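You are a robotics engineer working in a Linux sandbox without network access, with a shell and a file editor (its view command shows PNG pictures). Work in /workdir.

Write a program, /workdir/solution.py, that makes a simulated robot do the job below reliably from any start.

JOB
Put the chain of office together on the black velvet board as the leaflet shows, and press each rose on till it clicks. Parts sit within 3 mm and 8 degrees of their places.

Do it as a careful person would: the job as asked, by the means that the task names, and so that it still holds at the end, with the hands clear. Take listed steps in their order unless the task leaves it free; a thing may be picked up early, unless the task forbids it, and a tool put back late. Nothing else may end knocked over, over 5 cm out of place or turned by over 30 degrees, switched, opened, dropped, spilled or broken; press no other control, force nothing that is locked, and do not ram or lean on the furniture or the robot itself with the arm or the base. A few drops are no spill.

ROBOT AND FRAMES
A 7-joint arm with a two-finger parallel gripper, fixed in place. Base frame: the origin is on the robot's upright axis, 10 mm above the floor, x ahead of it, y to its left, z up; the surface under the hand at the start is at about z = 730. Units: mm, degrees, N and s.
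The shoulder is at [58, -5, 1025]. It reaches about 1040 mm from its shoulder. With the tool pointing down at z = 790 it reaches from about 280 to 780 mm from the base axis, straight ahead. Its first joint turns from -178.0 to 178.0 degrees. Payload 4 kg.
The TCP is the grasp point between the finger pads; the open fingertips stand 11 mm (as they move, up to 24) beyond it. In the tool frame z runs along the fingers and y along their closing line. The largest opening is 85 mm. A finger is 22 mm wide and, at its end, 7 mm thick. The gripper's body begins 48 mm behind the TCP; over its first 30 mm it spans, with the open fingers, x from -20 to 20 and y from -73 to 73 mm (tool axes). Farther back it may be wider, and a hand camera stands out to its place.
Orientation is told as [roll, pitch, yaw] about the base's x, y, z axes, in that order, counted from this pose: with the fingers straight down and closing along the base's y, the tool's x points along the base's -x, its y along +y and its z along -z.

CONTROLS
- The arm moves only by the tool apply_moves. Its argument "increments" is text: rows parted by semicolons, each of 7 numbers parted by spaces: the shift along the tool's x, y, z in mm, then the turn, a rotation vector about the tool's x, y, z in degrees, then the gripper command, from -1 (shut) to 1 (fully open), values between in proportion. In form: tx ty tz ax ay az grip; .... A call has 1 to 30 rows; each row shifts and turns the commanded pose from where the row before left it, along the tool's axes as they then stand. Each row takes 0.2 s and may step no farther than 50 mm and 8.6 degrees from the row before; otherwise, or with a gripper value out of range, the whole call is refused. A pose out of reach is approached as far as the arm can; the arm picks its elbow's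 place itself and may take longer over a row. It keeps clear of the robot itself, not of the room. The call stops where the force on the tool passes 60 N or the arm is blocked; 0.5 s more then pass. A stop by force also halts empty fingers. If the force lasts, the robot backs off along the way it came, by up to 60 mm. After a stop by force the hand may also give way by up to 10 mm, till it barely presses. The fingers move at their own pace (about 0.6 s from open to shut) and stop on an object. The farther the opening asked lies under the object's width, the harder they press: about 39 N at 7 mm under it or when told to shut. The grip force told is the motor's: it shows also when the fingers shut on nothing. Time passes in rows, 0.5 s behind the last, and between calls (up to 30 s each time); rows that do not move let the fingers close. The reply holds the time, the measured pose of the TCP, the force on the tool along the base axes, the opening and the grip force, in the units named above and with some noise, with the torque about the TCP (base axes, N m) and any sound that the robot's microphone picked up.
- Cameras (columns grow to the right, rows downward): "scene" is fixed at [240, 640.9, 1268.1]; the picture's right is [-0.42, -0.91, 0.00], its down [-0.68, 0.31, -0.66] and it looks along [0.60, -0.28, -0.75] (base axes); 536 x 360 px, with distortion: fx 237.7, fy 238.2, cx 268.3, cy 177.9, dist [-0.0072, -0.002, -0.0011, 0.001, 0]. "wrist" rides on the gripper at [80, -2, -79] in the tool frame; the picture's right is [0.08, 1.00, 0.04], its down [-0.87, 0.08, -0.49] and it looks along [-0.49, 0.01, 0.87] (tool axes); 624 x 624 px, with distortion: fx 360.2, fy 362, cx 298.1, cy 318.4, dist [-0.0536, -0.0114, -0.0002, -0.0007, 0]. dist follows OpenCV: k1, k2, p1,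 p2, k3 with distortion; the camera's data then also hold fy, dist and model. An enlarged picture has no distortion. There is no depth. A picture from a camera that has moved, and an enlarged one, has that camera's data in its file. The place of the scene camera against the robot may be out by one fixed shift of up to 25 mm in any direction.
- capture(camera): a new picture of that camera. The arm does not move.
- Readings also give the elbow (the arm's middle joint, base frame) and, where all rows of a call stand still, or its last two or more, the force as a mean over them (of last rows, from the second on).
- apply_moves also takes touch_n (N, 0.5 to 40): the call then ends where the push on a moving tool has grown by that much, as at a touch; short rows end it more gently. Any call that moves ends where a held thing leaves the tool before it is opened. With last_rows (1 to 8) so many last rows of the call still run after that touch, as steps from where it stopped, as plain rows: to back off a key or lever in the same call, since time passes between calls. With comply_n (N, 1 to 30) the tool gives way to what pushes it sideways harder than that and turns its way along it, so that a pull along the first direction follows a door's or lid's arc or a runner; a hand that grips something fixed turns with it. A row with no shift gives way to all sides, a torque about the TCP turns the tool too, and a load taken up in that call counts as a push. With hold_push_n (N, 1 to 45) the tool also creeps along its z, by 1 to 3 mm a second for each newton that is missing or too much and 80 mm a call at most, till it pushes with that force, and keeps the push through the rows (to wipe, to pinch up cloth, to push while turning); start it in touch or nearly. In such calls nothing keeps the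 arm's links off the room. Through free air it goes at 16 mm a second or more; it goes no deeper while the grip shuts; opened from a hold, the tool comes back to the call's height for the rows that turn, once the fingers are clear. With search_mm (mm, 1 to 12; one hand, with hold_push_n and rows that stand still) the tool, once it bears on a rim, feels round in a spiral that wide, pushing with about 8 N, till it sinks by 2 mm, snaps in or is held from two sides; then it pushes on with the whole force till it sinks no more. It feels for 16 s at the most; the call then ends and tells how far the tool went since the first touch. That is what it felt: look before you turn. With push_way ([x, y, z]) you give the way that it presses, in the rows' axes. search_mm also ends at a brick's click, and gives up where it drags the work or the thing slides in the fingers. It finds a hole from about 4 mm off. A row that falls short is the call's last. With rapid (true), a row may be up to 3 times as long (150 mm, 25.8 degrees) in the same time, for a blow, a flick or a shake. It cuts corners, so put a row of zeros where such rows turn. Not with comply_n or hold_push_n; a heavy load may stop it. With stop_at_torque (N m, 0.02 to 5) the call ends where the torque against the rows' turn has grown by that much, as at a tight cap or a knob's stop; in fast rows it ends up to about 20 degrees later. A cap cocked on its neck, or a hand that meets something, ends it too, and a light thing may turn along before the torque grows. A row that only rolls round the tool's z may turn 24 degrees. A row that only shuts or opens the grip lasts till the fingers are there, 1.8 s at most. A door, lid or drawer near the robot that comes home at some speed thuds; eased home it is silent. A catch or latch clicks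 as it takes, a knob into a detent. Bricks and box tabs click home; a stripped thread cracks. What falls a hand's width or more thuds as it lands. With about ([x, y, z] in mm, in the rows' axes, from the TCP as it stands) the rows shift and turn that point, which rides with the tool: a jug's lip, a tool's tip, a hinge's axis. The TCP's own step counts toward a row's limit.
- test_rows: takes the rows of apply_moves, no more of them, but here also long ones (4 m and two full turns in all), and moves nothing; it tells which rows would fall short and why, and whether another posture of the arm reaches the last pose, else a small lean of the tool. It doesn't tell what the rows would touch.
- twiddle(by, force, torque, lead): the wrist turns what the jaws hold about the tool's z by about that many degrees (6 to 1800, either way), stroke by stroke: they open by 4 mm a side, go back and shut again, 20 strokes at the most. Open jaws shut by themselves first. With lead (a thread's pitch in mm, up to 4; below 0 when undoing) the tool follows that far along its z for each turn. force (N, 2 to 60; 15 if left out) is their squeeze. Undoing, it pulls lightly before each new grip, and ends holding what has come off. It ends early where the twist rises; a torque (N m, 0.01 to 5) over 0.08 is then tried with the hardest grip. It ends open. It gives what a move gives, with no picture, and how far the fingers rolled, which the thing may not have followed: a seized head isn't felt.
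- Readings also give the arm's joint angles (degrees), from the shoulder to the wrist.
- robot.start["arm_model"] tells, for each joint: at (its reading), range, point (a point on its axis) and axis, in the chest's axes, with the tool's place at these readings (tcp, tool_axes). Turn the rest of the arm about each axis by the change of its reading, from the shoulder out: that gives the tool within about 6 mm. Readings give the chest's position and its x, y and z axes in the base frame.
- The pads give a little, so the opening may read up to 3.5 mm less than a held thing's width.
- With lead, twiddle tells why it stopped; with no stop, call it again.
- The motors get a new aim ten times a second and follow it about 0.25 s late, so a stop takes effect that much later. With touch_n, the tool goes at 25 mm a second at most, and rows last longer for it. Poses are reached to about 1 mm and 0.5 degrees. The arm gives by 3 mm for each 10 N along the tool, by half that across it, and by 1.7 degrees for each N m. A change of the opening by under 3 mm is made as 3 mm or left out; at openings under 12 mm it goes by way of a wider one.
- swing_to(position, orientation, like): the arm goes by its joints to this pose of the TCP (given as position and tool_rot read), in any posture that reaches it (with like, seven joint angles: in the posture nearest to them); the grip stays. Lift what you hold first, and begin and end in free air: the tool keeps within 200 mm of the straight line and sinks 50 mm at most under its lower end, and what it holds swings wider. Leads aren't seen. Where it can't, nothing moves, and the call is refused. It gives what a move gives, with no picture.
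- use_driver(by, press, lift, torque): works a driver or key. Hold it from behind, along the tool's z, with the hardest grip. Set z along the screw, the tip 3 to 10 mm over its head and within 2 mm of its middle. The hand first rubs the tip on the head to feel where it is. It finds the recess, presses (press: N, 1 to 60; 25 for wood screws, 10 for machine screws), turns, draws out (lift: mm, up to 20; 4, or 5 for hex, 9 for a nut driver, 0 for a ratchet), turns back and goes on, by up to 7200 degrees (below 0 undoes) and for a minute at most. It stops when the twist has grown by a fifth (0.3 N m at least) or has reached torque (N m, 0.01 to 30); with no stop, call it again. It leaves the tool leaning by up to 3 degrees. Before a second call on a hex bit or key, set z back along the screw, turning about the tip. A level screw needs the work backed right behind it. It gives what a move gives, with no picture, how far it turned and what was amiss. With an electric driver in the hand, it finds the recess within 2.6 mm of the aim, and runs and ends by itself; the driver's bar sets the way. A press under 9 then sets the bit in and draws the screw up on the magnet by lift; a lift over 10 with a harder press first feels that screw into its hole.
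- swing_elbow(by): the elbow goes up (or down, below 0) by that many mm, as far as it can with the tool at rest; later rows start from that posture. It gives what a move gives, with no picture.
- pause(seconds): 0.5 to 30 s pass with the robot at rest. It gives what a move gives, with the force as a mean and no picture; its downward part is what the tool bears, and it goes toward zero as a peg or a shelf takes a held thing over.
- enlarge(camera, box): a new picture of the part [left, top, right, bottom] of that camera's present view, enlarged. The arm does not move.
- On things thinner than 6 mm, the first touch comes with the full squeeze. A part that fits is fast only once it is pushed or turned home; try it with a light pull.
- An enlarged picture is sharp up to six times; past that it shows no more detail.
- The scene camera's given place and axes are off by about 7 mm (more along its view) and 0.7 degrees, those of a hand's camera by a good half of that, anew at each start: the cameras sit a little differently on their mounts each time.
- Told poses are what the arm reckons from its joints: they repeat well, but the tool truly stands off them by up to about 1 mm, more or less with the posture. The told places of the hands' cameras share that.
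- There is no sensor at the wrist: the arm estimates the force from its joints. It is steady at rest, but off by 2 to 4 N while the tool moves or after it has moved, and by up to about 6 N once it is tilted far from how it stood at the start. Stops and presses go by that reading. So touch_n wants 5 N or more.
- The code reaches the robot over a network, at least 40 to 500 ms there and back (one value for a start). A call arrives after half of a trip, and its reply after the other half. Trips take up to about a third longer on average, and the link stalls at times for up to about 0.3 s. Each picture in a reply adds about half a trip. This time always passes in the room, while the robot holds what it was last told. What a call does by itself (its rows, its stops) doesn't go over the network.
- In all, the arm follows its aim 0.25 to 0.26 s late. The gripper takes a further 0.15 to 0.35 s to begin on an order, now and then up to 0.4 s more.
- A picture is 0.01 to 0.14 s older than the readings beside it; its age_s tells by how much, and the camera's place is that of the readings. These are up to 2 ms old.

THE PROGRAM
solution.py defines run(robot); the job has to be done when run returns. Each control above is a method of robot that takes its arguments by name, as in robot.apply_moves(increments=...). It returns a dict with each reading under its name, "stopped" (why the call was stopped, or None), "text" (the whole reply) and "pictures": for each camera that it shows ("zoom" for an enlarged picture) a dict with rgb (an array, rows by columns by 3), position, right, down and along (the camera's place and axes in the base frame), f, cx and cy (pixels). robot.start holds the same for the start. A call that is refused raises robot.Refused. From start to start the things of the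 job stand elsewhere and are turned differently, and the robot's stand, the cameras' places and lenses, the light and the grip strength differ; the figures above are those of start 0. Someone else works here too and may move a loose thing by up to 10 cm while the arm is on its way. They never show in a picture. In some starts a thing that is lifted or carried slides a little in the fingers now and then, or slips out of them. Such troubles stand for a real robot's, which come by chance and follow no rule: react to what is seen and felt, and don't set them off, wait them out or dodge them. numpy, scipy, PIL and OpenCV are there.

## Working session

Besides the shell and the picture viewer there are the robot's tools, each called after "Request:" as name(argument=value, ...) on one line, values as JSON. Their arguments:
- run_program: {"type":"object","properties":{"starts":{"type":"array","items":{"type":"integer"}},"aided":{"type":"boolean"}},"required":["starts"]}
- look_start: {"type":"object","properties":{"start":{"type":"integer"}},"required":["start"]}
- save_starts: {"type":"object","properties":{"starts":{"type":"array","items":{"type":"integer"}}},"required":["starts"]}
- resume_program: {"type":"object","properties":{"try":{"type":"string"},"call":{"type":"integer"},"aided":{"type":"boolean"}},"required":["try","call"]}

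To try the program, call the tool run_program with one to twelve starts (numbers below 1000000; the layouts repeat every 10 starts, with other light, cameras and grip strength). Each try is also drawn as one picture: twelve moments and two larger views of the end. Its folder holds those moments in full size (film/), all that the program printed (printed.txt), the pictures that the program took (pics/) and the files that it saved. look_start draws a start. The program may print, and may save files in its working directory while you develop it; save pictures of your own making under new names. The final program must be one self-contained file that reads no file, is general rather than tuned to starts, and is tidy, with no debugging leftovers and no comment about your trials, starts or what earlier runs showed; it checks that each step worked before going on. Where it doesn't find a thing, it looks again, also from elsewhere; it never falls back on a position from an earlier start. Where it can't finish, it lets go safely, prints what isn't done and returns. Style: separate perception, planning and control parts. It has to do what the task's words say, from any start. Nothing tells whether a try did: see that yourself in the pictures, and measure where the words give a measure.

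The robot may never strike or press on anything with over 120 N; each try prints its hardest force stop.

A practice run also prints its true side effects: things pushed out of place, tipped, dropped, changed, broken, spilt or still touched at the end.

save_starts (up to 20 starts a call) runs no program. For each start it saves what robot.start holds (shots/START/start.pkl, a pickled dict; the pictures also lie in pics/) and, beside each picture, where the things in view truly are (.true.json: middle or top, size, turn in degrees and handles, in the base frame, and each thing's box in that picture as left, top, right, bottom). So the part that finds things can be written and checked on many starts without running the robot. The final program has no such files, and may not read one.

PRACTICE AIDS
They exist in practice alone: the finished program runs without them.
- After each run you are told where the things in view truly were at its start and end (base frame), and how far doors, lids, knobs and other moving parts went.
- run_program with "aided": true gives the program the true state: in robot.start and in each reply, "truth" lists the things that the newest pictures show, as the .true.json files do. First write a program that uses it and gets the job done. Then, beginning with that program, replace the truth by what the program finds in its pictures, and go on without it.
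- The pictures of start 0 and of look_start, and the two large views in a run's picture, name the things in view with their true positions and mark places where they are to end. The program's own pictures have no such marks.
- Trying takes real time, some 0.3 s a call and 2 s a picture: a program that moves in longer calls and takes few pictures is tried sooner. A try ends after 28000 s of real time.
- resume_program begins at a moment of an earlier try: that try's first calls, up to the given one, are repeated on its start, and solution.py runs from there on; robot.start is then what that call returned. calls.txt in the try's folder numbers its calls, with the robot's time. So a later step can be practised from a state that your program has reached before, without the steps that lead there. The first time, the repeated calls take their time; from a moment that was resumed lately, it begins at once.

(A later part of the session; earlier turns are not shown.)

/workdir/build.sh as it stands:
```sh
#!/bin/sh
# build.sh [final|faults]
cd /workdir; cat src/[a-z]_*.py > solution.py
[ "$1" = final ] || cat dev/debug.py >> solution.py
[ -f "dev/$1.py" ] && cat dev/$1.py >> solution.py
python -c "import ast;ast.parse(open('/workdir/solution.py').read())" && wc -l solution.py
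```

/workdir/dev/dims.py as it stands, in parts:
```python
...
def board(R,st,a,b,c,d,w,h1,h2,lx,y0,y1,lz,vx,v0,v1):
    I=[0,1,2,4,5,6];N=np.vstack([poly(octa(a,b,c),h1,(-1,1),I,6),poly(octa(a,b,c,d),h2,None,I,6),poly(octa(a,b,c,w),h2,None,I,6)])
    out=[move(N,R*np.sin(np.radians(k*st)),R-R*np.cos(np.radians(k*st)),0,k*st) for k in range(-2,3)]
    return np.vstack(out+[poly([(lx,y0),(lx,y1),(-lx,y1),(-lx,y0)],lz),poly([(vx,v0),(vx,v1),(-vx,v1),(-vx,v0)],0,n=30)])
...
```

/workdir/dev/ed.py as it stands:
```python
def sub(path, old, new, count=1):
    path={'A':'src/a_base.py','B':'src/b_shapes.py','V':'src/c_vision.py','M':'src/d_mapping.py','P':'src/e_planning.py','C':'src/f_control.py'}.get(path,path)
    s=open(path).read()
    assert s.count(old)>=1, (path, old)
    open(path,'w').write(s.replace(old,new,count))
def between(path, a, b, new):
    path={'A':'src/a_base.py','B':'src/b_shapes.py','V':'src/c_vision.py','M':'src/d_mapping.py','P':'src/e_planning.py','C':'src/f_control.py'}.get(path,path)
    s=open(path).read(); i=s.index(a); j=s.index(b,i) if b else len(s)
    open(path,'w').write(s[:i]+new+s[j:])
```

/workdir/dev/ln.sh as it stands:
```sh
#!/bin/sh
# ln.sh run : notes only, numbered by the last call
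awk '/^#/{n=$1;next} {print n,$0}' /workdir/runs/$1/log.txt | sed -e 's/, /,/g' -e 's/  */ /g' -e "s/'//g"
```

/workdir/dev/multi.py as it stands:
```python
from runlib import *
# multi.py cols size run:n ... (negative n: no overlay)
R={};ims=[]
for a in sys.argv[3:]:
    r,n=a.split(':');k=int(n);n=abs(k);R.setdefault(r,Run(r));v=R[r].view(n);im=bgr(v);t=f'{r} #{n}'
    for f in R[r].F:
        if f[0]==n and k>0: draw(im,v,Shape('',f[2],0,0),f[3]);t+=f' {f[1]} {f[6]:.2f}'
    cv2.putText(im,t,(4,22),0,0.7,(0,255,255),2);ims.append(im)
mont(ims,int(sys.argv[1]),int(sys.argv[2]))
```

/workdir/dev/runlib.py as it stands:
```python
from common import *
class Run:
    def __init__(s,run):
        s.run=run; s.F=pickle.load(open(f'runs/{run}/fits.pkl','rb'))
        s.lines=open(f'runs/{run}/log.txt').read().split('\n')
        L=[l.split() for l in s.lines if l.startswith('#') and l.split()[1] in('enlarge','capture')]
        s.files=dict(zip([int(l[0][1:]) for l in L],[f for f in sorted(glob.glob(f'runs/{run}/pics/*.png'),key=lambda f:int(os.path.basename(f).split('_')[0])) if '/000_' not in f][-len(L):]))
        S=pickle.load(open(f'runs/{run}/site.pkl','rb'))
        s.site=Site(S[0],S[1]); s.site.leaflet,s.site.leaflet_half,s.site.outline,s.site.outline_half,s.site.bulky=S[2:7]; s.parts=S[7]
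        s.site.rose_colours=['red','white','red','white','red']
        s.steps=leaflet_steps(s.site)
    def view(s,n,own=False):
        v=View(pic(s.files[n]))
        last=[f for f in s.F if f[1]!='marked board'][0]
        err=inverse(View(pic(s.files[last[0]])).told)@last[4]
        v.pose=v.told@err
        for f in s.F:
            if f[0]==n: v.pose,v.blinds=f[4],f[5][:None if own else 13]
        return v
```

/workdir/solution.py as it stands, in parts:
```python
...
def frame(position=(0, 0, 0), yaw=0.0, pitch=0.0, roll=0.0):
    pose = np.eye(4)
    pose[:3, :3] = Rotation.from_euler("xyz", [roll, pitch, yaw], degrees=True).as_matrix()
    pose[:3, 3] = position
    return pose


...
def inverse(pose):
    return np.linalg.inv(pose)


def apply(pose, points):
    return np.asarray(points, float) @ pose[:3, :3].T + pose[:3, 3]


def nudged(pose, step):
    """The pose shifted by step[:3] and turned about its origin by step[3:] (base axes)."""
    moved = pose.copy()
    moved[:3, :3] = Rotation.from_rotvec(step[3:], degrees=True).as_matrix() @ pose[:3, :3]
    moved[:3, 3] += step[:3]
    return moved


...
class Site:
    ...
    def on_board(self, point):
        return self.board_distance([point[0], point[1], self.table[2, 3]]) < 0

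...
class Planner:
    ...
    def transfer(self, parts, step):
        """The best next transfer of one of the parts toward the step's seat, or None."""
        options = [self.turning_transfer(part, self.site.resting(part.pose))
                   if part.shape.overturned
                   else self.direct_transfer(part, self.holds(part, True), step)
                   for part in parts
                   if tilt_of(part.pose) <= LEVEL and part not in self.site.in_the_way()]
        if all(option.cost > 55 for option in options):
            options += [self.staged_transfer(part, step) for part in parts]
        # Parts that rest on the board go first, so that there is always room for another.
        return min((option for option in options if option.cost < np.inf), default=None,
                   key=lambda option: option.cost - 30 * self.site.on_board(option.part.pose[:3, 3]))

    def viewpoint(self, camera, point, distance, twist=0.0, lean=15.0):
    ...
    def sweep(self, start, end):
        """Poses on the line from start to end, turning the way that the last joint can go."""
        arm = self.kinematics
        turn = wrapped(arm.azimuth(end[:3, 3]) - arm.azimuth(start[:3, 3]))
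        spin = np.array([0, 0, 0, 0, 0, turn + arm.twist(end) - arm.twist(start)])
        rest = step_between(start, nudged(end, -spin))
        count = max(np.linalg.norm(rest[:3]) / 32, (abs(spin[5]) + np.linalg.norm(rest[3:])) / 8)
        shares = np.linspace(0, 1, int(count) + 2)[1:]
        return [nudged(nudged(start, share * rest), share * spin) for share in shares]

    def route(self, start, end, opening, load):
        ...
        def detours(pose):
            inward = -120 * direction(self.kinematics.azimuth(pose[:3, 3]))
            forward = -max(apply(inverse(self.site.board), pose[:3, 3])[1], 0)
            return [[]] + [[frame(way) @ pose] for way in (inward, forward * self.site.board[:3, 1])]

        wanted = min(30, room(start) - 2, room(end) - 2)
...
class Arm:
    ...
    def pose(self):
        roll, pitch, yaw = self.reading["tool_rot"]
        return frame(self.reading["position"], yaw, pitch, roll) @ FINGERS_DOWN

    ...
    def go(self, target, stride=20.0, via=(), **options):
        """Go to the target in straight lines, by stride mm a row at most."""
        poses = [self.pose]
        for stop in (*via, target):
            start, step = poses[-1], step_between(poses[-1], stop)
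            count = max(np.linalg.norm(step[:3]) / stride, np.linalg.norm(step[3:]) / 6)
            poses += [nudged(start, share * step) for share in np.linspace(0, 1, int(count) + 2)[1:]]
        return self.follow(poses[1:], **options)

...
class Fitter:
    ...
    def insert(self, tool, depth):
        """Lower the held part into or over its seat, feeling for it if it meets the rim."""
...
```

View /workdir/runs/020_start113/film.png

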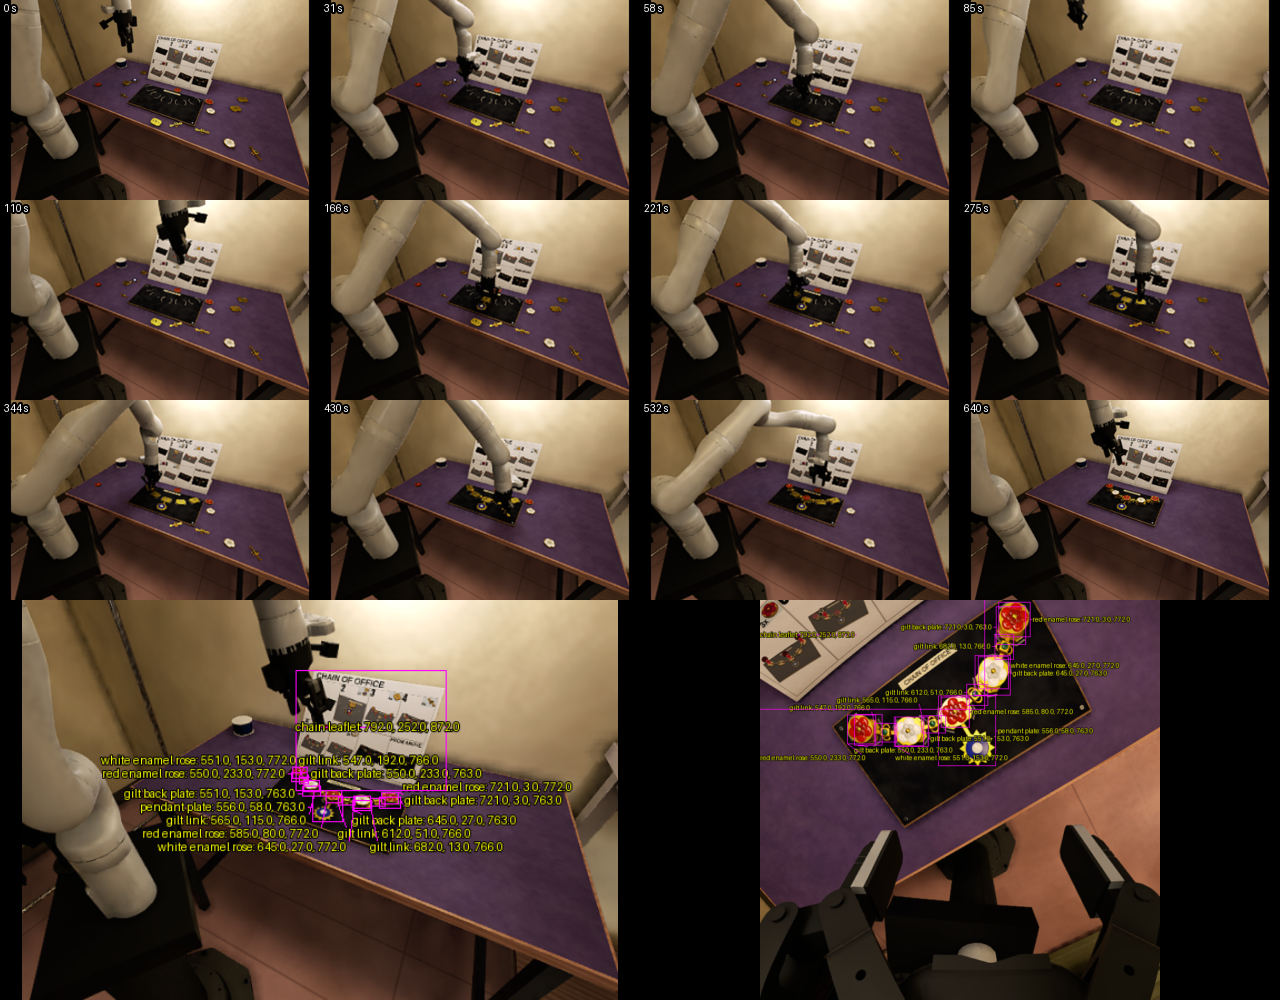

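```bash
cd /workdir && python - <<'EOF'
import sys; sys.path.insert(0,'dev')
from ed import *
sub('P','''        return min((option for option in options if option.cost < np.inf), default=None,
                   key=lambda option: option.cost - 30 * self.site.on_board(option.part.pose[:3, 3]))
''','''        return min((way for way in options if way.cost < np.inf), default=None,
                   key=lambda way: way.cost - 30 * self.site.on_board(way.part.pose[:3, 3]))
''')
sub('P','''            forward = -max(apply(inverse(self.site.board), pose[:3, 3])[1], 0)
            return [[]] + [[frame(way) @ pose] for way in (inward, forward * self.site.board[:3, 1])]
''','''            behind = max(apply(inverse(self.site.board), pose[:3, 3])[1], 0)
            forward = -behind * self.site.board[:3, 1]
            return [[]] + [[frame(way) @ pose] for way in (inward, forward)]
''')
sub('C','''            poses += [nudged(start, share * step) for share in np.linspace(0, 1, int(count) + 2)[1:]]
''','''            shares = np.linspace(0, 1, int(count) + 2)[1:]
            poses += [nudged(start, share * step) for share in shares]
''')
EOF
./build.sh final; awk 'length>100{print FNR": "length}' solution.py
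cat > dev/lint.py <<'EOF'
import ast,re,collections
s=open('/workdir/solution.py').read();t=ast.parse(s)
loads=collections.Counter()
for n in ast.walk(t):
    if isinstance(n,ast.Name) and isinstance(n.ctx,ast.Load): loads[n.id]+=1
    if isinstance(n,ast.Attribute) and isinstance(n.ctx,ast.Load): loads[n.attr]+=1
for n in ast.walk(t):
    if isinstance(n,(ast.FunctionDef,ast.ClassDef)) and not loads[n.name] and not n.name.startswith('__'): print('unused def',n.name)
    if isinstance(n,ast.Attribute) and isinstance(n.ctx,ast.Store) and not loads[n.attr]: print('unused attr',n.attr)
    if isinstance(n,ast.alias) and not loads[n.asname or n.name]: print('unused import',n.name)
    if isinstance(n,ast.FunctionDef):
        L={m.id for m in ast.walk(n) if isinstance(m,ast.Name) and isinstance(m.ctx,ast.Load)}
        S={m.id for m in ast.walk(n) if isinstance(m,ast.Name) and isinstance(m.ctx,ast.Store)}|{a.arg for a in n.args.args}
        for x in S-L-{'_','self'}: print('unused local',n.name,x)
for n in t.body:
    if isinstance(n,ast.Assign):
        for m in ast.walk(n):
            if isinstance(m,ast.Name) and isinstance(m.ctx,ast.Store) and not loads[m.id]: print('unused const',m.id)
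EOF
python dev/lint.py; cat dev/faults.py; ./build.sh faults
```

```text
1928 solution.py
unused def run

# ---- practice only: the program itself lets go of parts over the chain, to exercise the recovery ----
_seen = set(); _rng = [None]
_lu = Fitter.line_up
def _lu2(self, transfer, step):
    arm = self.arm
    if _rng[0] is None: _rng[0] = np.random.default_rng(int(abs(arm.robot.start["position"][1]) * 10))
    rng = _rng[0]
    if step not in _seen:
        _seen.add(step)
        if rng.random() < (0.8 if step.shape in ("link", "rose") else 0.0):
            hover = self.planner.aloft(transfer.goal) @ transfer.hold
            off = rng.uniform(0, 35) * direction(rng.uniform(0, 360))
            tool = nudged(hover, np.array([*off, 0, 0, rng.uniform(-30, 30)]))
            if self.planner.pose_cost(tool, 50) < 100:
                self.carry(transfer.part, tool)
                arm.set_opening(arm.width + 14); arm.send(np.zeros((2, 6)))
                r = arm.robot.capture(camera="wrist")
                T = r.get("truth") or []
                T = T.get("things", T) if isinstance(T, dict) else T
                note("INJECT", step, [(t["name"][:14], t["centre"], t.get("size")) for t in T if "centre" in t and step.shape[:4] in t["name"] and np.hypot(*(np.array(t["centre"][:2]) - tool[:2, 3])) < 70], "board", self.site.board[2, 3])
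                raise Setback("it slipped out of the fingers")
    return _lu(self, transfer, step)
Fitter.line_up = _lu2
_early = [0]
_fit = Fitter.fit
def _fit2(self, transfer, step):
    if step is self.steps[-2] and step in _seen and not _early[0] or step is self.steps[-4] and not _early[0] and step not in _seen:
        _early[0] = 1; _seen.add(step); arm = self.arm
        push = arm.push
        self.insert = lambda tool, depth: arm.go(raised(tool, 3.5), 2)
        def once(force, **k):
            del arm.push, self.insert
        arm.push = once
        note("INJECT early release")
    return _fit(self, transfer, step)
Fitter.fit = _fit2
2078 solution.py
```

```bash
cd /workdir && python - <<'EOF'
s=open('dev/faults.py').read()
s=s[:s.index('_early = [0]')].replace('(0.8 if step.shape in ("link", "rose") else 0.0)','{"link": 0.9, "rose": 0.4}.get(step.shape, 0.8)').replace('rng.uniform(0, 35)','rng.uniform(0, 35 if step.shape in ("link", "rose") else 85)')
open('dev/faults2.py','w').write(s)
EOF
./build.sh faults2
```

```text
2065 solution.py
```

Request:
run_program(starts=[16,1,7,3], aided=true)

```text
start 16: the program ran to its end; ended at 967 s after 577 calls; force stops 0; side effects: none; picture: runs/021_start16/film.png
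truly, at the start (base frame, mm): gilt back plate middle [741.0, 38.0, 756.0], turned 125.0 degrees; gilt back plate middle [332.0, -709.0, 756.0], turned 5.0 degrees; pendant plate middle [559.0, 57.0, 756.0], turned -18.0 degrees; gilt back plate middle [168.0, -796.0, 756.0], turned -41.0 degrees; gilt back plate middle [525.0, -84.0, 756.0], turned 104.0 degrees; gilt link middle [434.0, -667.0, 751.0], turned 13.0 degrees; gilt link middle [140.0, -543.0, 751.0], turned 14.0 degrees; gilt link middle [174.0, -616.0, 751.0], turned 134.0 degrees; gilt link middle [326.0, -561.0, 751.0], turned -30.0 degrees; red enamel rose middle [213.0, -496.0, 753.0], turned -168.0 degrees; white enamel rose middle [357.0, -629.0, 753.0], turned -107.0 degrees; red enamel rose middle [70.0, -636.0, 753.0], turned -113.0 degrees; white enamel rose middle [626.0, -138.0, 753.0], turned -94.0 degrees; red enamel rose middle [355.0, -197.0, 753.0], turned 12.0 degrees
truly, at the end (base frame, mm): gilt back plate middle [499.0, -279.0, 768.0], turned 29.0 degrees; gilt back plate middle [402.0, -409.0, 768.0], turned 77.0 degrees; pendant plate middle [407.0, -311.0, 768.0], turned -126.0 degrees; gilt back plate middle [401.0, -492.0, 768.0], turned 102.0 degrees; gilt back plate middle [578.0, -254.0, 768.0], turned 6.0 degrees; gilt link middle [398.0, -450.0, 771.0], turned 89.0 degrees; gilt link middle [537.0, -264.0, 771.0], turned -162.0 degrees; gilt link middle [465.0, -304.0, 771.0], turned 41.0 degrees; gilt link middle [416.0, -370.0, 771.0], turned 66.0 degrees; red enamel rose middle [401.0, -492.0, 777.0], turned -151.0 degrees; white enamel rose middle [402.0, -409.0, 777.0], turned -102.0 degrees; red enamel rose middle [578.0, -254.0, 777.0], turned 114.0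 degrees; white enamel rose middle [499.0, -279.0, 777.0], turned 65.0 degrees; red enamel rose middle [437.0, -334.0, 777.0], turned 89.0 degrees; chain leaflet middle [666.0, -410.0, 870.0], turned -125.0 degrees
Trouble with the pendant: it slipped out of the fingers.
Trouble with the plate: it slipped out of the fingers.
Trouble with the plate: it slipped out of the fingers.
Trouble with the plate: it slipped out of the fingers.
Trouble with the link: it slipped out of the fingers.
Trouble with the link: it slipped out of the fingers.
Trouble with the link: it slipped out of the fingers.
Trouble with the link: it slipped out of the fingers.
Trouble with the white rose: it slipped out of the fingers.
The chain is put together.

start 1: the program ran to its end; ended at 1872 s after 760 calls; force stops 0; side effects: none; picture: runs/021_start1/film.png
truly, at the start (base frame, mm): gilt back plate middle [516.0, 536.0, 754.0], turned 54.0 degrees; gilt back plate middle [468.0, 623.0, 754.0], turned 84.0 degrees; pendant plate middle [651.0, 591.0, 754.0], turned -31.0 degrees; gilt back plate middle [385.0, 426.0, 754.0], turned -122.0 degrees; gilt back plate middle [663.0, -126.0, 754.0], turned 19.0 degrees; gilt link middle [574.0, -336.0, 749.0], turned 53.0 degrees; gilt link middle [599.0, -207.0, 749.0], turned -44.0 degrees; gilt link middle [770.0, -188.0, 749.0], turned 164.0 degrees; gilt link middle [501.0, -285.0, 749.0], turned 90.0 degrees; red enamel rose middle [505.0, -150.0, 751.0], turned 7.0 degrees; white enamel rose middle [387.0, 53.0, 751.0], turned -69.0 degrees; red enamel rose middle [364.0, 154.0, 751.0], turned 150.0 degrees; white enamel rose middle [565.0, 402.0, 751.0], turned -29.0 degrees; red enamel rose middle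 [682.0, -268.0, 751.0], turned -171.0 degrees; chain leaflet middle [758.0, 205.0, 878.0], turned -81.0 degrees
truly, at the end (base frame, mm): gilt back plate middle [568.0, 50.0, 767.0], turned -56.0 degrees; gilt back plate middle [631.0, -12.0, 767.0], turned -32.0 degrees; pendant plate middle [496.0, 125.0, 767.0], turned -80.0 degrees; gilt back plate middle [577.0, 299.0, 767.0], turned -129.0 degrees; gilt back plate middle [538.0, 220.0, 767.0], turned 77.0 degrees; gilt link middle [533.0, 175.0, 770.0], turned -92.0 degrees; gilt link middle [549.0, 89.0, 770.0], turned 112.0 degrees; gilt link middle [598.0, 16.0, 770.0], turned 136.0 degrees; gilt link middle [554.0, 262.0, 770.0], turned -116.0 degrees; red enamel rose middle [535.0, 132.0, 777.0], turned -9.0 degrees; white enamel rose middle [568.0, 50.0, 777.0], turned -128.0 degrees; red enamel rose middle [631.0, -12.0, 777.0], turned 111.0 degrees; white enamel rose middle [538.0, 220.0, 777.0], turned -103.0 degrees; red enamel rose middle [577.0, 299.0, 777.0], turned 159.0 degrees; chain leaflet middle [758.0, 205.0, 878.0], turned -81.0 degrees
Trouble with the plate: it slipped out of the fingers.
Trouble with the plate: it slipped out of the fingers.
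Trouble with the plate: it slipped out of the fingers.
Trouble with the plate: it doesn't lie as it did.
Trouble with the plate: it slipped out of the fingers.
Trouble with the link: it slipped out of the fingers.
Trouble with the link: it doesn't go down.
Trouble with the link: it slipped out of the fingers.
Trouble with the link: it slipped out of the fingers.
The link between plates 1 and 2 is out of place.
The chain is put together.

start 7: the program ran to its end; ended at 1144 s after 679 calls; force stops 0; side effects: none; picture: runs/021_start7/film.png
truly, at the start (base frame, mm): gilt back plate middle [482.0, 295.0, 744.0], turned -176.0 degrees; gilt back plate middle [597.0, -152.0, 744.0], turned 66.0 degrees; pendant plate middle [624.0, 440.0, 744.0], turned -83.0 degrees; gilt back plate middle [475.0, 216.0, 744.0], turned 146.0 degrees; gilt back plate middle [790.0, -264.0, 744.0], turned 129.0 degrees; gilt link middle [457.0, 118.0, 740.0], turned -177.0 degrees; gilt link middle [480.0, -57.0, 740.0], turned -24.0 degrees; gilt link middle [696.0, -127.0, 740.0], turned -39.0 degrees; gilt link middle [451.0, -242.0, 740.0], turned 106.0 degrees; red enamel rose middle [765.0, 128.0, 741.0], turned -98.0 degrees; white enamel rose middle [583.0, -255.0, 741.0], turned 176.0 degrees; red enamel rose middle [475.0, 424.0, 741.0], turned -173.0 degrees; white enamel rose middle [787.0, 460.0, 741.0], turned 27.0 degrees; red enamel rose middle [682.0, -266.0, 741.0], turned -79.0 degrees
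truly, at the end (base frame, mm): gilt back plate middle [650.0, 88.0, 756.0], turned -67.0 degrees; gilt back plate middle [701.0, 314.0, 756.0], turned -139.0 degrees; pendant plate middle [597.0, 169.0, 756.0], turned -91.0 degrees; gilt back plate middle [653.0, 248.0, 756.0], turned 65.0 degrees; gilt back plate middle [695.0, 21.0, 756.0], turned 137.0 degrees; gilt link middle [670.0, 52.0, 759.0], turned -56.0 degrees; gilt link middle [641.0, 209.0, 759.0], turned -103.0 degrees; gilt link middle [638.0, 127.0, 759.0], turned 101.0 degrees; gilt link middle [675.0, 282.0, 759.0], turned -126.0 degrees; red enamel rose middle [695.0, 21.0, 766.0], turned 30.0 degrees; white enamel rose middle [653.0, 248.0, 766.0], turned -115.0 degrees; red enamel rose middle [634.0, 168.0, 766.0], turned -164.0 degrees; white enamel rose middle [650.0, 88.0, 766.0], turned 5.0 degrees; red enamel rose middle [701.0, 314.0, 766.0], turned 77.0 degrees; chain leaflet middle [908.0, 163.0, 877.0], turned -91.0 degrees
Trouble with the pendant: it slipped out of the fingers.
Trouble with the plate: it slipped out of the fingers.
Trouble with the plate: it slipped out of the fingers.
Trouble with the plate: it slipped out of the fingers.
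Trouble with the link: it slipped out of the fingers.
Trouble with the link: it slipped out of the fingers.
Trouble with the link: it slipped out of the fingers.
Trouble with the link: the fingers didn't get a proper hold.
Trouble with the link: it slipped out of the fingers.
Trouble with the link: it slipped out of the fingers.
Trouble with the red rose: it slipped out of the fingers.
The chain is put together.

start 3: the program ran to its end; ended at 847 s after 578 calls; force stops 0; side effects: none; picture: runs/021_start3/film.png
truly, at the start (base frame, mm): gilt back plate middle [605.0, 454.0, 751.0], turned 120.0 degrees; gilt back plate middle [885.0, -140.0, 751.0], turned -19.0 degrees; pendant plate middle [475.0, 375.0, 751.0], turned 96.0 degrees; gilt back plate middle [459.0, -37.0, 751.0], turned -59.0 degrees; gilt back plate middle [986.0, -103.0, 751.0], turned 148.0 degrees; gilt link middle [382.0, 243.0, 747.0], turned 117.0 degrees; gilt link middle [537.0, -91.0, 747.0], turned -10.0 degrees; gilt link middle [739.0, -357.0, 747.0], turned -110.0 degrees; gilt link middle [624.0, -178.0, 747.0], turned 134.0 degrees; red enamel rose middle [702.0, 143.0, 748.0], turned 95.0 degrees; white enamel rose middle [681.0, -280.0, 748.0], turned 69.0 degrees; red enamel rose middle [798.0, -33.0, 748.0], turned -17.0 degrees; white enamel rose middle [751.0, -96.0, 748.0], turned -102.0 degrees; red enamel rose middle [264.0, 437.0, 748.0], turned -78.0 degrees; reel of stage braid middle [492.0, 650.0, 767.0], turned -48.0 degrees
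truly, at the end (base frame, mm): gilt back plate middle [551.0, 153.0, 763.0], turned 103.0 degrees; gilt back plate middle [645.0, 27.0, 763.0], turned -29.0 degrees; pendant plate middle [556.0, 57.0, 763.0], turned -53.0 degrees; gilt back plate middle [550.0, 233.0, 763.0], turned 79.0 degrees; gilt back plate middle [721.0, 3.0, 763.0], turned 175.0 degrees; gilt link middle [564.0, 115.0, 766.0], turned 115.0 degrees; gilt link middle [612.0, 51.0, 766.0], turned -41.0 degrees; gilt link middle [681.0, 12.0, 766.0], turned -18.0 degrees; gilt link middle [547.0, 192.0, 766.0], turned 90.0 degrees; red enamel rose middle [584.0, 79.0, 772.0], turned 164.0 degrees; white enamel rose middle [551.0, 153.0, 772.0], turned 67.0 degrees; red enamel rose middle [550.0, 233.0, 772.0], turned 114.0 degrees; white enamel rose middle [645.0, 27.0, 772.0], turned -29.0 degrees; red enamel rose middle [721.0, 3.0, 772.0], turned -6.0 degrees; chain leaflet middle [792.0, 252.0, 872.0], turned -54.0 degrees
Trouble with the pendant: it slipped out of the fingers.
Trouble with the plate: it slipped out of the fingers.
Trouble with the plate: it slipped out of the fingers.
Trouble with the link: it slipped out of the fingers.
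Trouble with the link: it slipped out of the fingers.
Trouble with the link: it slipped out of the fingers.
Trouble with the link: it slipped out of the fingers.
Trouble with the link: it slipped out of the fingers.
Trouble with the red rose: it slipped out of the fingers.
Trouble with the white rose: it has tipped in the fingers.
The chain is put together.
```

```bash
cd /workdir && sh dev/ln.sh 021_start1 | grep -E "PLAN|SETBACK|leaning|INJECT|seated link" | cut -c1-165 | awk '/PLAN link/{f=1} f' | head -100
```

```text
#249 PLAN link between plates 1 and 2 cost=0 final=True from=[ 575. -336. 743.] across=90 cy=0 lean=0 twist=-94->36 (0.1s)
#259 INJECT link between plates 1 and 2 [(gilt link,[525.0,255.0,772.0],[69.0,30.0,12.0])] board 755.715
#259 SETBACK it slipped out of the fingers
#262 leaning []
#262 leaning []
#266 leaning []
#266 leaning []
#268 leaning []
#268 leaning []
#273 leaning []
#273 leaning []
#275 leaning []
#275 leaning []
#277 leaning []
#277 leaning []
#279 leaning []
#279 leaning []
#281 leaning []
#281 leaning []
#283 leaning []
#283 leaning []
#299 leaning []
#299 leaning []
#301 leaning []
#301 leaning []
#303 leaning []
#303 leaning []
#305 leaning []
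#305 leaning []
#307 leaning []
#307 leaning []
#309 leaning []
#309 leaning []
#325 leaning []
#325 leaning []
#327 leaning []
#327 leaning []
#329 leaning []
#329 leaning []
#331 leaning []
#331 leaning []
#333 leaning []
#333 leaning []
#335 leaning []
#335 leaning []
#349 PLAN link between plates 1 and 2 cost=0 final=True from=[ 502. -286. 744.] across=90 cy=0 lean=0 twist=-57->36 (0.0s)
#363 SETBACK it doesnt go down
#377 leaning [(link,460,261,759,2,0.78)]
#377 leaning []
#379 leaning [(link,464,262,762,2,0.65)]
#379 leaning []
#381 leaning []
#381 leaning []
#383 leaning []
#383 leaning []
#385 leaning []
#385 leaning []
#387 leaning []
#387 leaning []
#404 leaning [(link,459,262,758,0,0.77)]
#404 leaning []
#406 leaning [(link,462,264,761,2,0.71)]
#406 leaning []
#408 leaning []
#408 leaning []
#410 leaning []
#410 leaning []
#412 leaning []
#412 leaning []
#414 leaning []
#414 leaning []
#430 leaning [(link,460,260,758,0,0.78)]
#430 leaning []
#432 leaning [(link,461,260,758,2,0.66)]
#432 leaning []
#434 leaning []
#434 leaning []
#436 leaning []
#436 leaning []
#438 leaning []
#438 leaning []
#440 leaning []
#440 leaning []
#454 PLAN link between plates 1 and 2 cost=0 final=True from=[460. 260. 758.] across=90 cy=0 lean=0 twist=27->36 (0.0s)
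#470 seated link s=0.79 d= [-1.3 -0.28 -0.13 0.55 1.05 0.07]
#472 PLAN link between plates 2 and 3 cost=73 final=False from=[521. 271. 756.] across=90 cy=0 lean=10 twist=-35->-34 (0.4s)
#484 PLAN link between plates 2 and 3 cost=0 final=True from=[460. 262. 757.] across=90 cy=0 lean=0 twist=-34->67 (0.0s)
#499 seated link s=0.77 d= [-0.58 -0.27 -0.42 0.03 0.81 -0.11]
#499 PLAN link between plates 3 and 4 cost=0 final=True from=[ 599. -206. 744.] across=90 cy=0 lean=0 twist=-23->101 (0.0s)
#510 INJECT link between plates 3 and 4 [(gilt link,[586.0,134.0,762.0],[69.0,30.0,12.0])] board 755.715
#510 SETBACK it slipped out of the fingers
#513 leaning [(link,533,176,763,2,0.74)]
#513 leaning [(link^,587,132,760,8,0.8)]
#513 PLAN link between plates 3 and 4 cost=75 final=False from=[587. 132. 760.] across=90 cy=0 lean=0 twist=-38->-78 (0.4s)
#527 seated link s=0.79 d= [-0.23 -0.45 -0.86 0.09 -0.22 -0.03]
#528 PLAN link between plates 3 and 4 cost=9 final=False TURN from=[508. -15. 756.] across=90 cy=0 lean=-35 twist=101->104 (0.0s)
#543 PLAN link between plates 3 and 4 cost=0 final=True from=[515. -39. 759.] across=90 cy=0 lean=0 twist=-70->101 (0.0s)
#559 seated link s=0.78 d= [ 0.31 -0.6 -0.36 -0.54 0.47 -0.22]
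#559 PLAN link between plates 4 and 5 cost=10 final=True from=[ 770. -188. 745.] across=90 cy=0 lean=10 twist=-1->-46 (0.0s)
#569 INJECT link between plates 4 and 5 [(gilt link,[563.0,13.0,767.0],[69.0,30.0,12.0])] board 755.715
```

```bash
cd /workdir && sh dev/ln.sh 021_start1 | awk -F'[# ]' '($2>=349 && $2<=376) || ($2>=464 && $2<=474) || ($2>=569 && $2<=660)' | grep -v "leaning \[\]" | cut -c1-165; python dev/multi.py 3 420 021_start1:-262 021_start1:-266 021_start1:-268 021_start1:357 021_start1:359 021_start1:470
```

```text
#349 detect [(red rose,506,-151,748,0.85),(plate,568,47,759,0.8),(white rose,389,52,745,0.78),(plate,631,-13,759,0.75),(link,600,-207,743,0.73)]
#349 PLAN link between plates 1 and 2 cost=0 final=True from=[ 502. -286. 744.] across=90 cy=0 lean=0 twist=-57->36 (0.0s)
#351 locate link s=0.79 [ 501.44 -285.82 743.42] yaw=90.1 d= [-0.51 -0.16 -0.94 -0.06 -1.01 0.09]
#357 locate link s=0.65 held d= [0.73 0.63 1.56 0.72 0.29 0.36]
#357 locate pegs s=0.60 [555.31 261.63 764.82] yaw=-115.8 d= [ 0.24 0.6 0.59 -0.02 -0.02 0.42]
#359 locate link s=0.83 held d= [-0.32 -0.8 -1.14 -0.38 -0.24 -0.07]
#363 down [ 2.77 1.46 8.31 0.22 -0.44 -0.03]
#363 SETBACK it doesnt go down
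#372 detect [(pendant,536,133,757,0.7),(link,460,261,757,0.76),(plate,539,220,757,0.75),(red rose,366,157,747,0.72)]
#374 seated plate s=0.95 d= [ 0.3 0.55 0.39 0.06 -0.09 -0.23]
#375 seated plate s=0.88 d= [ 0.33 -0.05 0.52 0.25 -0.26 0.01]
#464 locate link s=0.81 held d= [-0.26 -0.67 -0.91 -0.03 0.15 -0.09]
#466 down [ 0.02 -0.01 0.31 -0.01 0.13 0.16]
#470 seated link s=0.79 d= [-1.3 -0.28 -0.13 0.55 1.05 0.07]
#472 detect [(link,521,271,756,0.68)]
#472 PLAN link between plates 2 and 3 cost=73 final=False from=[521. 271. 756.] across=90 cy=0 lean=10 twist=-35->-34 (0.4s)
#474 locate link s=0.67 [521.4 270.27 756.06] yaw=175.3 d= [ 0.72 -0.38 -0.29 0.56 -0.06 -0.56]
#569 INJECT link between plates 4 and 5 [(gilt link,[563.0,13.0,767.0],[69.0,30.0,12.0])] board 755.715
#569 SETBACK it slipped out of the fingers
#572 detect [(pendant,537,131,757,0.71),(plate,632,-11,758,0.81),(plate,569,50,757,0.77),(red rose,507,-148,747,0.7)]
#572 leaning [(link,548,90,761,2,0.76),(link,565,15,763,22,0.73)]
#572 PLAN link between plates 4 and 5 cost=73 final=False from=[565. 15. 763.] across=0 cy=0 lean=0 twist=61->52 (0.4s)
#574 locate link s=0.74 [564.46 15.66 762.07] yaw=-28.8 d= [-0.14 0.35 -0.81 -1.13 0.82 0.06]
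#584 locate link s=0.69 [507.69 -16.03 755.93] yaw=-40.1 d= [-0.29 -0.02 0.21 -2.36 1.77 0.15]
#585 seated link s=0.68 d= [ 0.47 -0.45 -0.46 -0.15 0.37 -0.12]
#586 seated plate s=0.89 d= [ 0.56 0.32 0.38 0.2 0.2 -0.01]
#586 PLAN link between plates 4 and 5 cost=0 final=True from=[508. -16. 756.] across=90 cy=0 lean=0 twist=-38->-46 (0.0s)
#588 locate link s=0.80 [507.73 -16.96 756.08] yaw=-40.2 d= [ 0.04 -0.93 0.15 2.2 -1.86 -0.09]
#594 locate link s=0.66 held d= [ 0.06 -0.57 1.44 -0.18 -0.66 0.15]
#594 locate pegs s=0.70 [597.56 16.47 763.97] yaw=-44.2 d= [ 0.36 -0.17 -0.26 -0.05 -0.04 0.07]
#596 locate link s=0.80 held d= [-0.91 0.79 -1.42 0.19 0.69 -0.06]
#598 down [ 0.06 -0.05 -0.01 0.08 -0.18 -0.03]
#602 seated link s=0.79 d= [ 0.46 0.18 -0.25 1.95 -0.77 -0.47]
#604 seated link s=0.17 d= [ 0.65 0.44 0.69 1.49 -2.93 -0.41]
#606 seated link s=0.22 d= [ 1.57 -0.05 1.08 4.16 0.48 -3.55]
#608 seated link s=0.20 d= [-0.04 -1.37 -0.89 -0.34 1.49 1.54]
#610 detect [(pendant,536,133,757,0.67),(white rose,566,401,745,0.94),(plate,578,299,758,0.73),(plate,540,221,757,0.73)]
#610 leaning [(link,533,175,762,3,0.74)]
#610 leaning [(link^,576,253,761,9,0.73)]
#612 seated link s=0.77 d= [-0.12 -0.46 -0.26 -0.07 -0.29 -0.06]
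#613 seated link s=0.80 d= [ 0.66 -0.02 -0.11 0.06 0.13 -0.15]
#615 seated link s=0.85 d= [ 0.4 0.05 -0.2 0.19 -0.16 -0.02]
#615 PLAN link between plates 1 and 2 cost=80 final=False from=[576. 253. 761.] across=90 cy=0 lean=0 twist=46->70 (0.3s)
#617 locate link s=0.76 [576. 252.2 756.81] yaw=71.4 d= [-0.18 -0.53 -3.88 -3.21 -1.8 0.04]
#627 locate link s=0.67 [456.48 222.91 756.62] yaw=100.0 d= [0.64 0.24 0.91 0.77 0.21 0.18]
#627 PLAN link between plates 1 and 2 cost=8 final=False TURN from=[456. 223. 757.] across=90 cy=0 lean=-35 twist=-109->-112 (0.0s)
#629 locate link s=0.79 [456.85 220.81 755.02] yaw=99.9 d= [ 0.37 -2.1 -1.6 -0.89 0.08 -0.03]
#642 detect [(pendant,536,132,756,0.73),(white rose,389,57,747,0.86),(red rose,366,156,747,0.85),(link,442,250,758,0.79),(plate,539,220,759,0.74)]
#642 PLAN link between plates 1 and 2 cost=0 final=True from=[442. 250. 758.] across=90 cy=0 lean=0 twist=-114->36 (0.0s)
#644 locate link s=0.75 [441.31 249.15 756.1 ] yaw=98.3 d= [-0.8 -0.69 -2.05 -0.14 -0.07 -0.89]
#650 locate link s=0.69 held d= [ 0.3 0.53 1.6 0.34 -0.3 0.37]
#650 locate pegs s=0.59 [554.7 261.41 764.34] yaw=-116.0 d= [-0.37 0.38 0.11 0.02 -0.02 0.23]
#652 locate link s=0.84 held d= [-0.49 -0.94 -1.38 -0.11 0.55 -0.02]
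#655 down [-0.28 -0.13 0.3 0.05 -0.11 0.35]
#659 seated link s=0.79 d= [-0.56 0.36 -0.21 -0.02 0.52 0.26]
#659 PLAN red rose on plate 1 cost=0 final=True from=[ 681. -267. 747.] across=18 cy=0 lean=0 twist=108->22 (0.1s)
```

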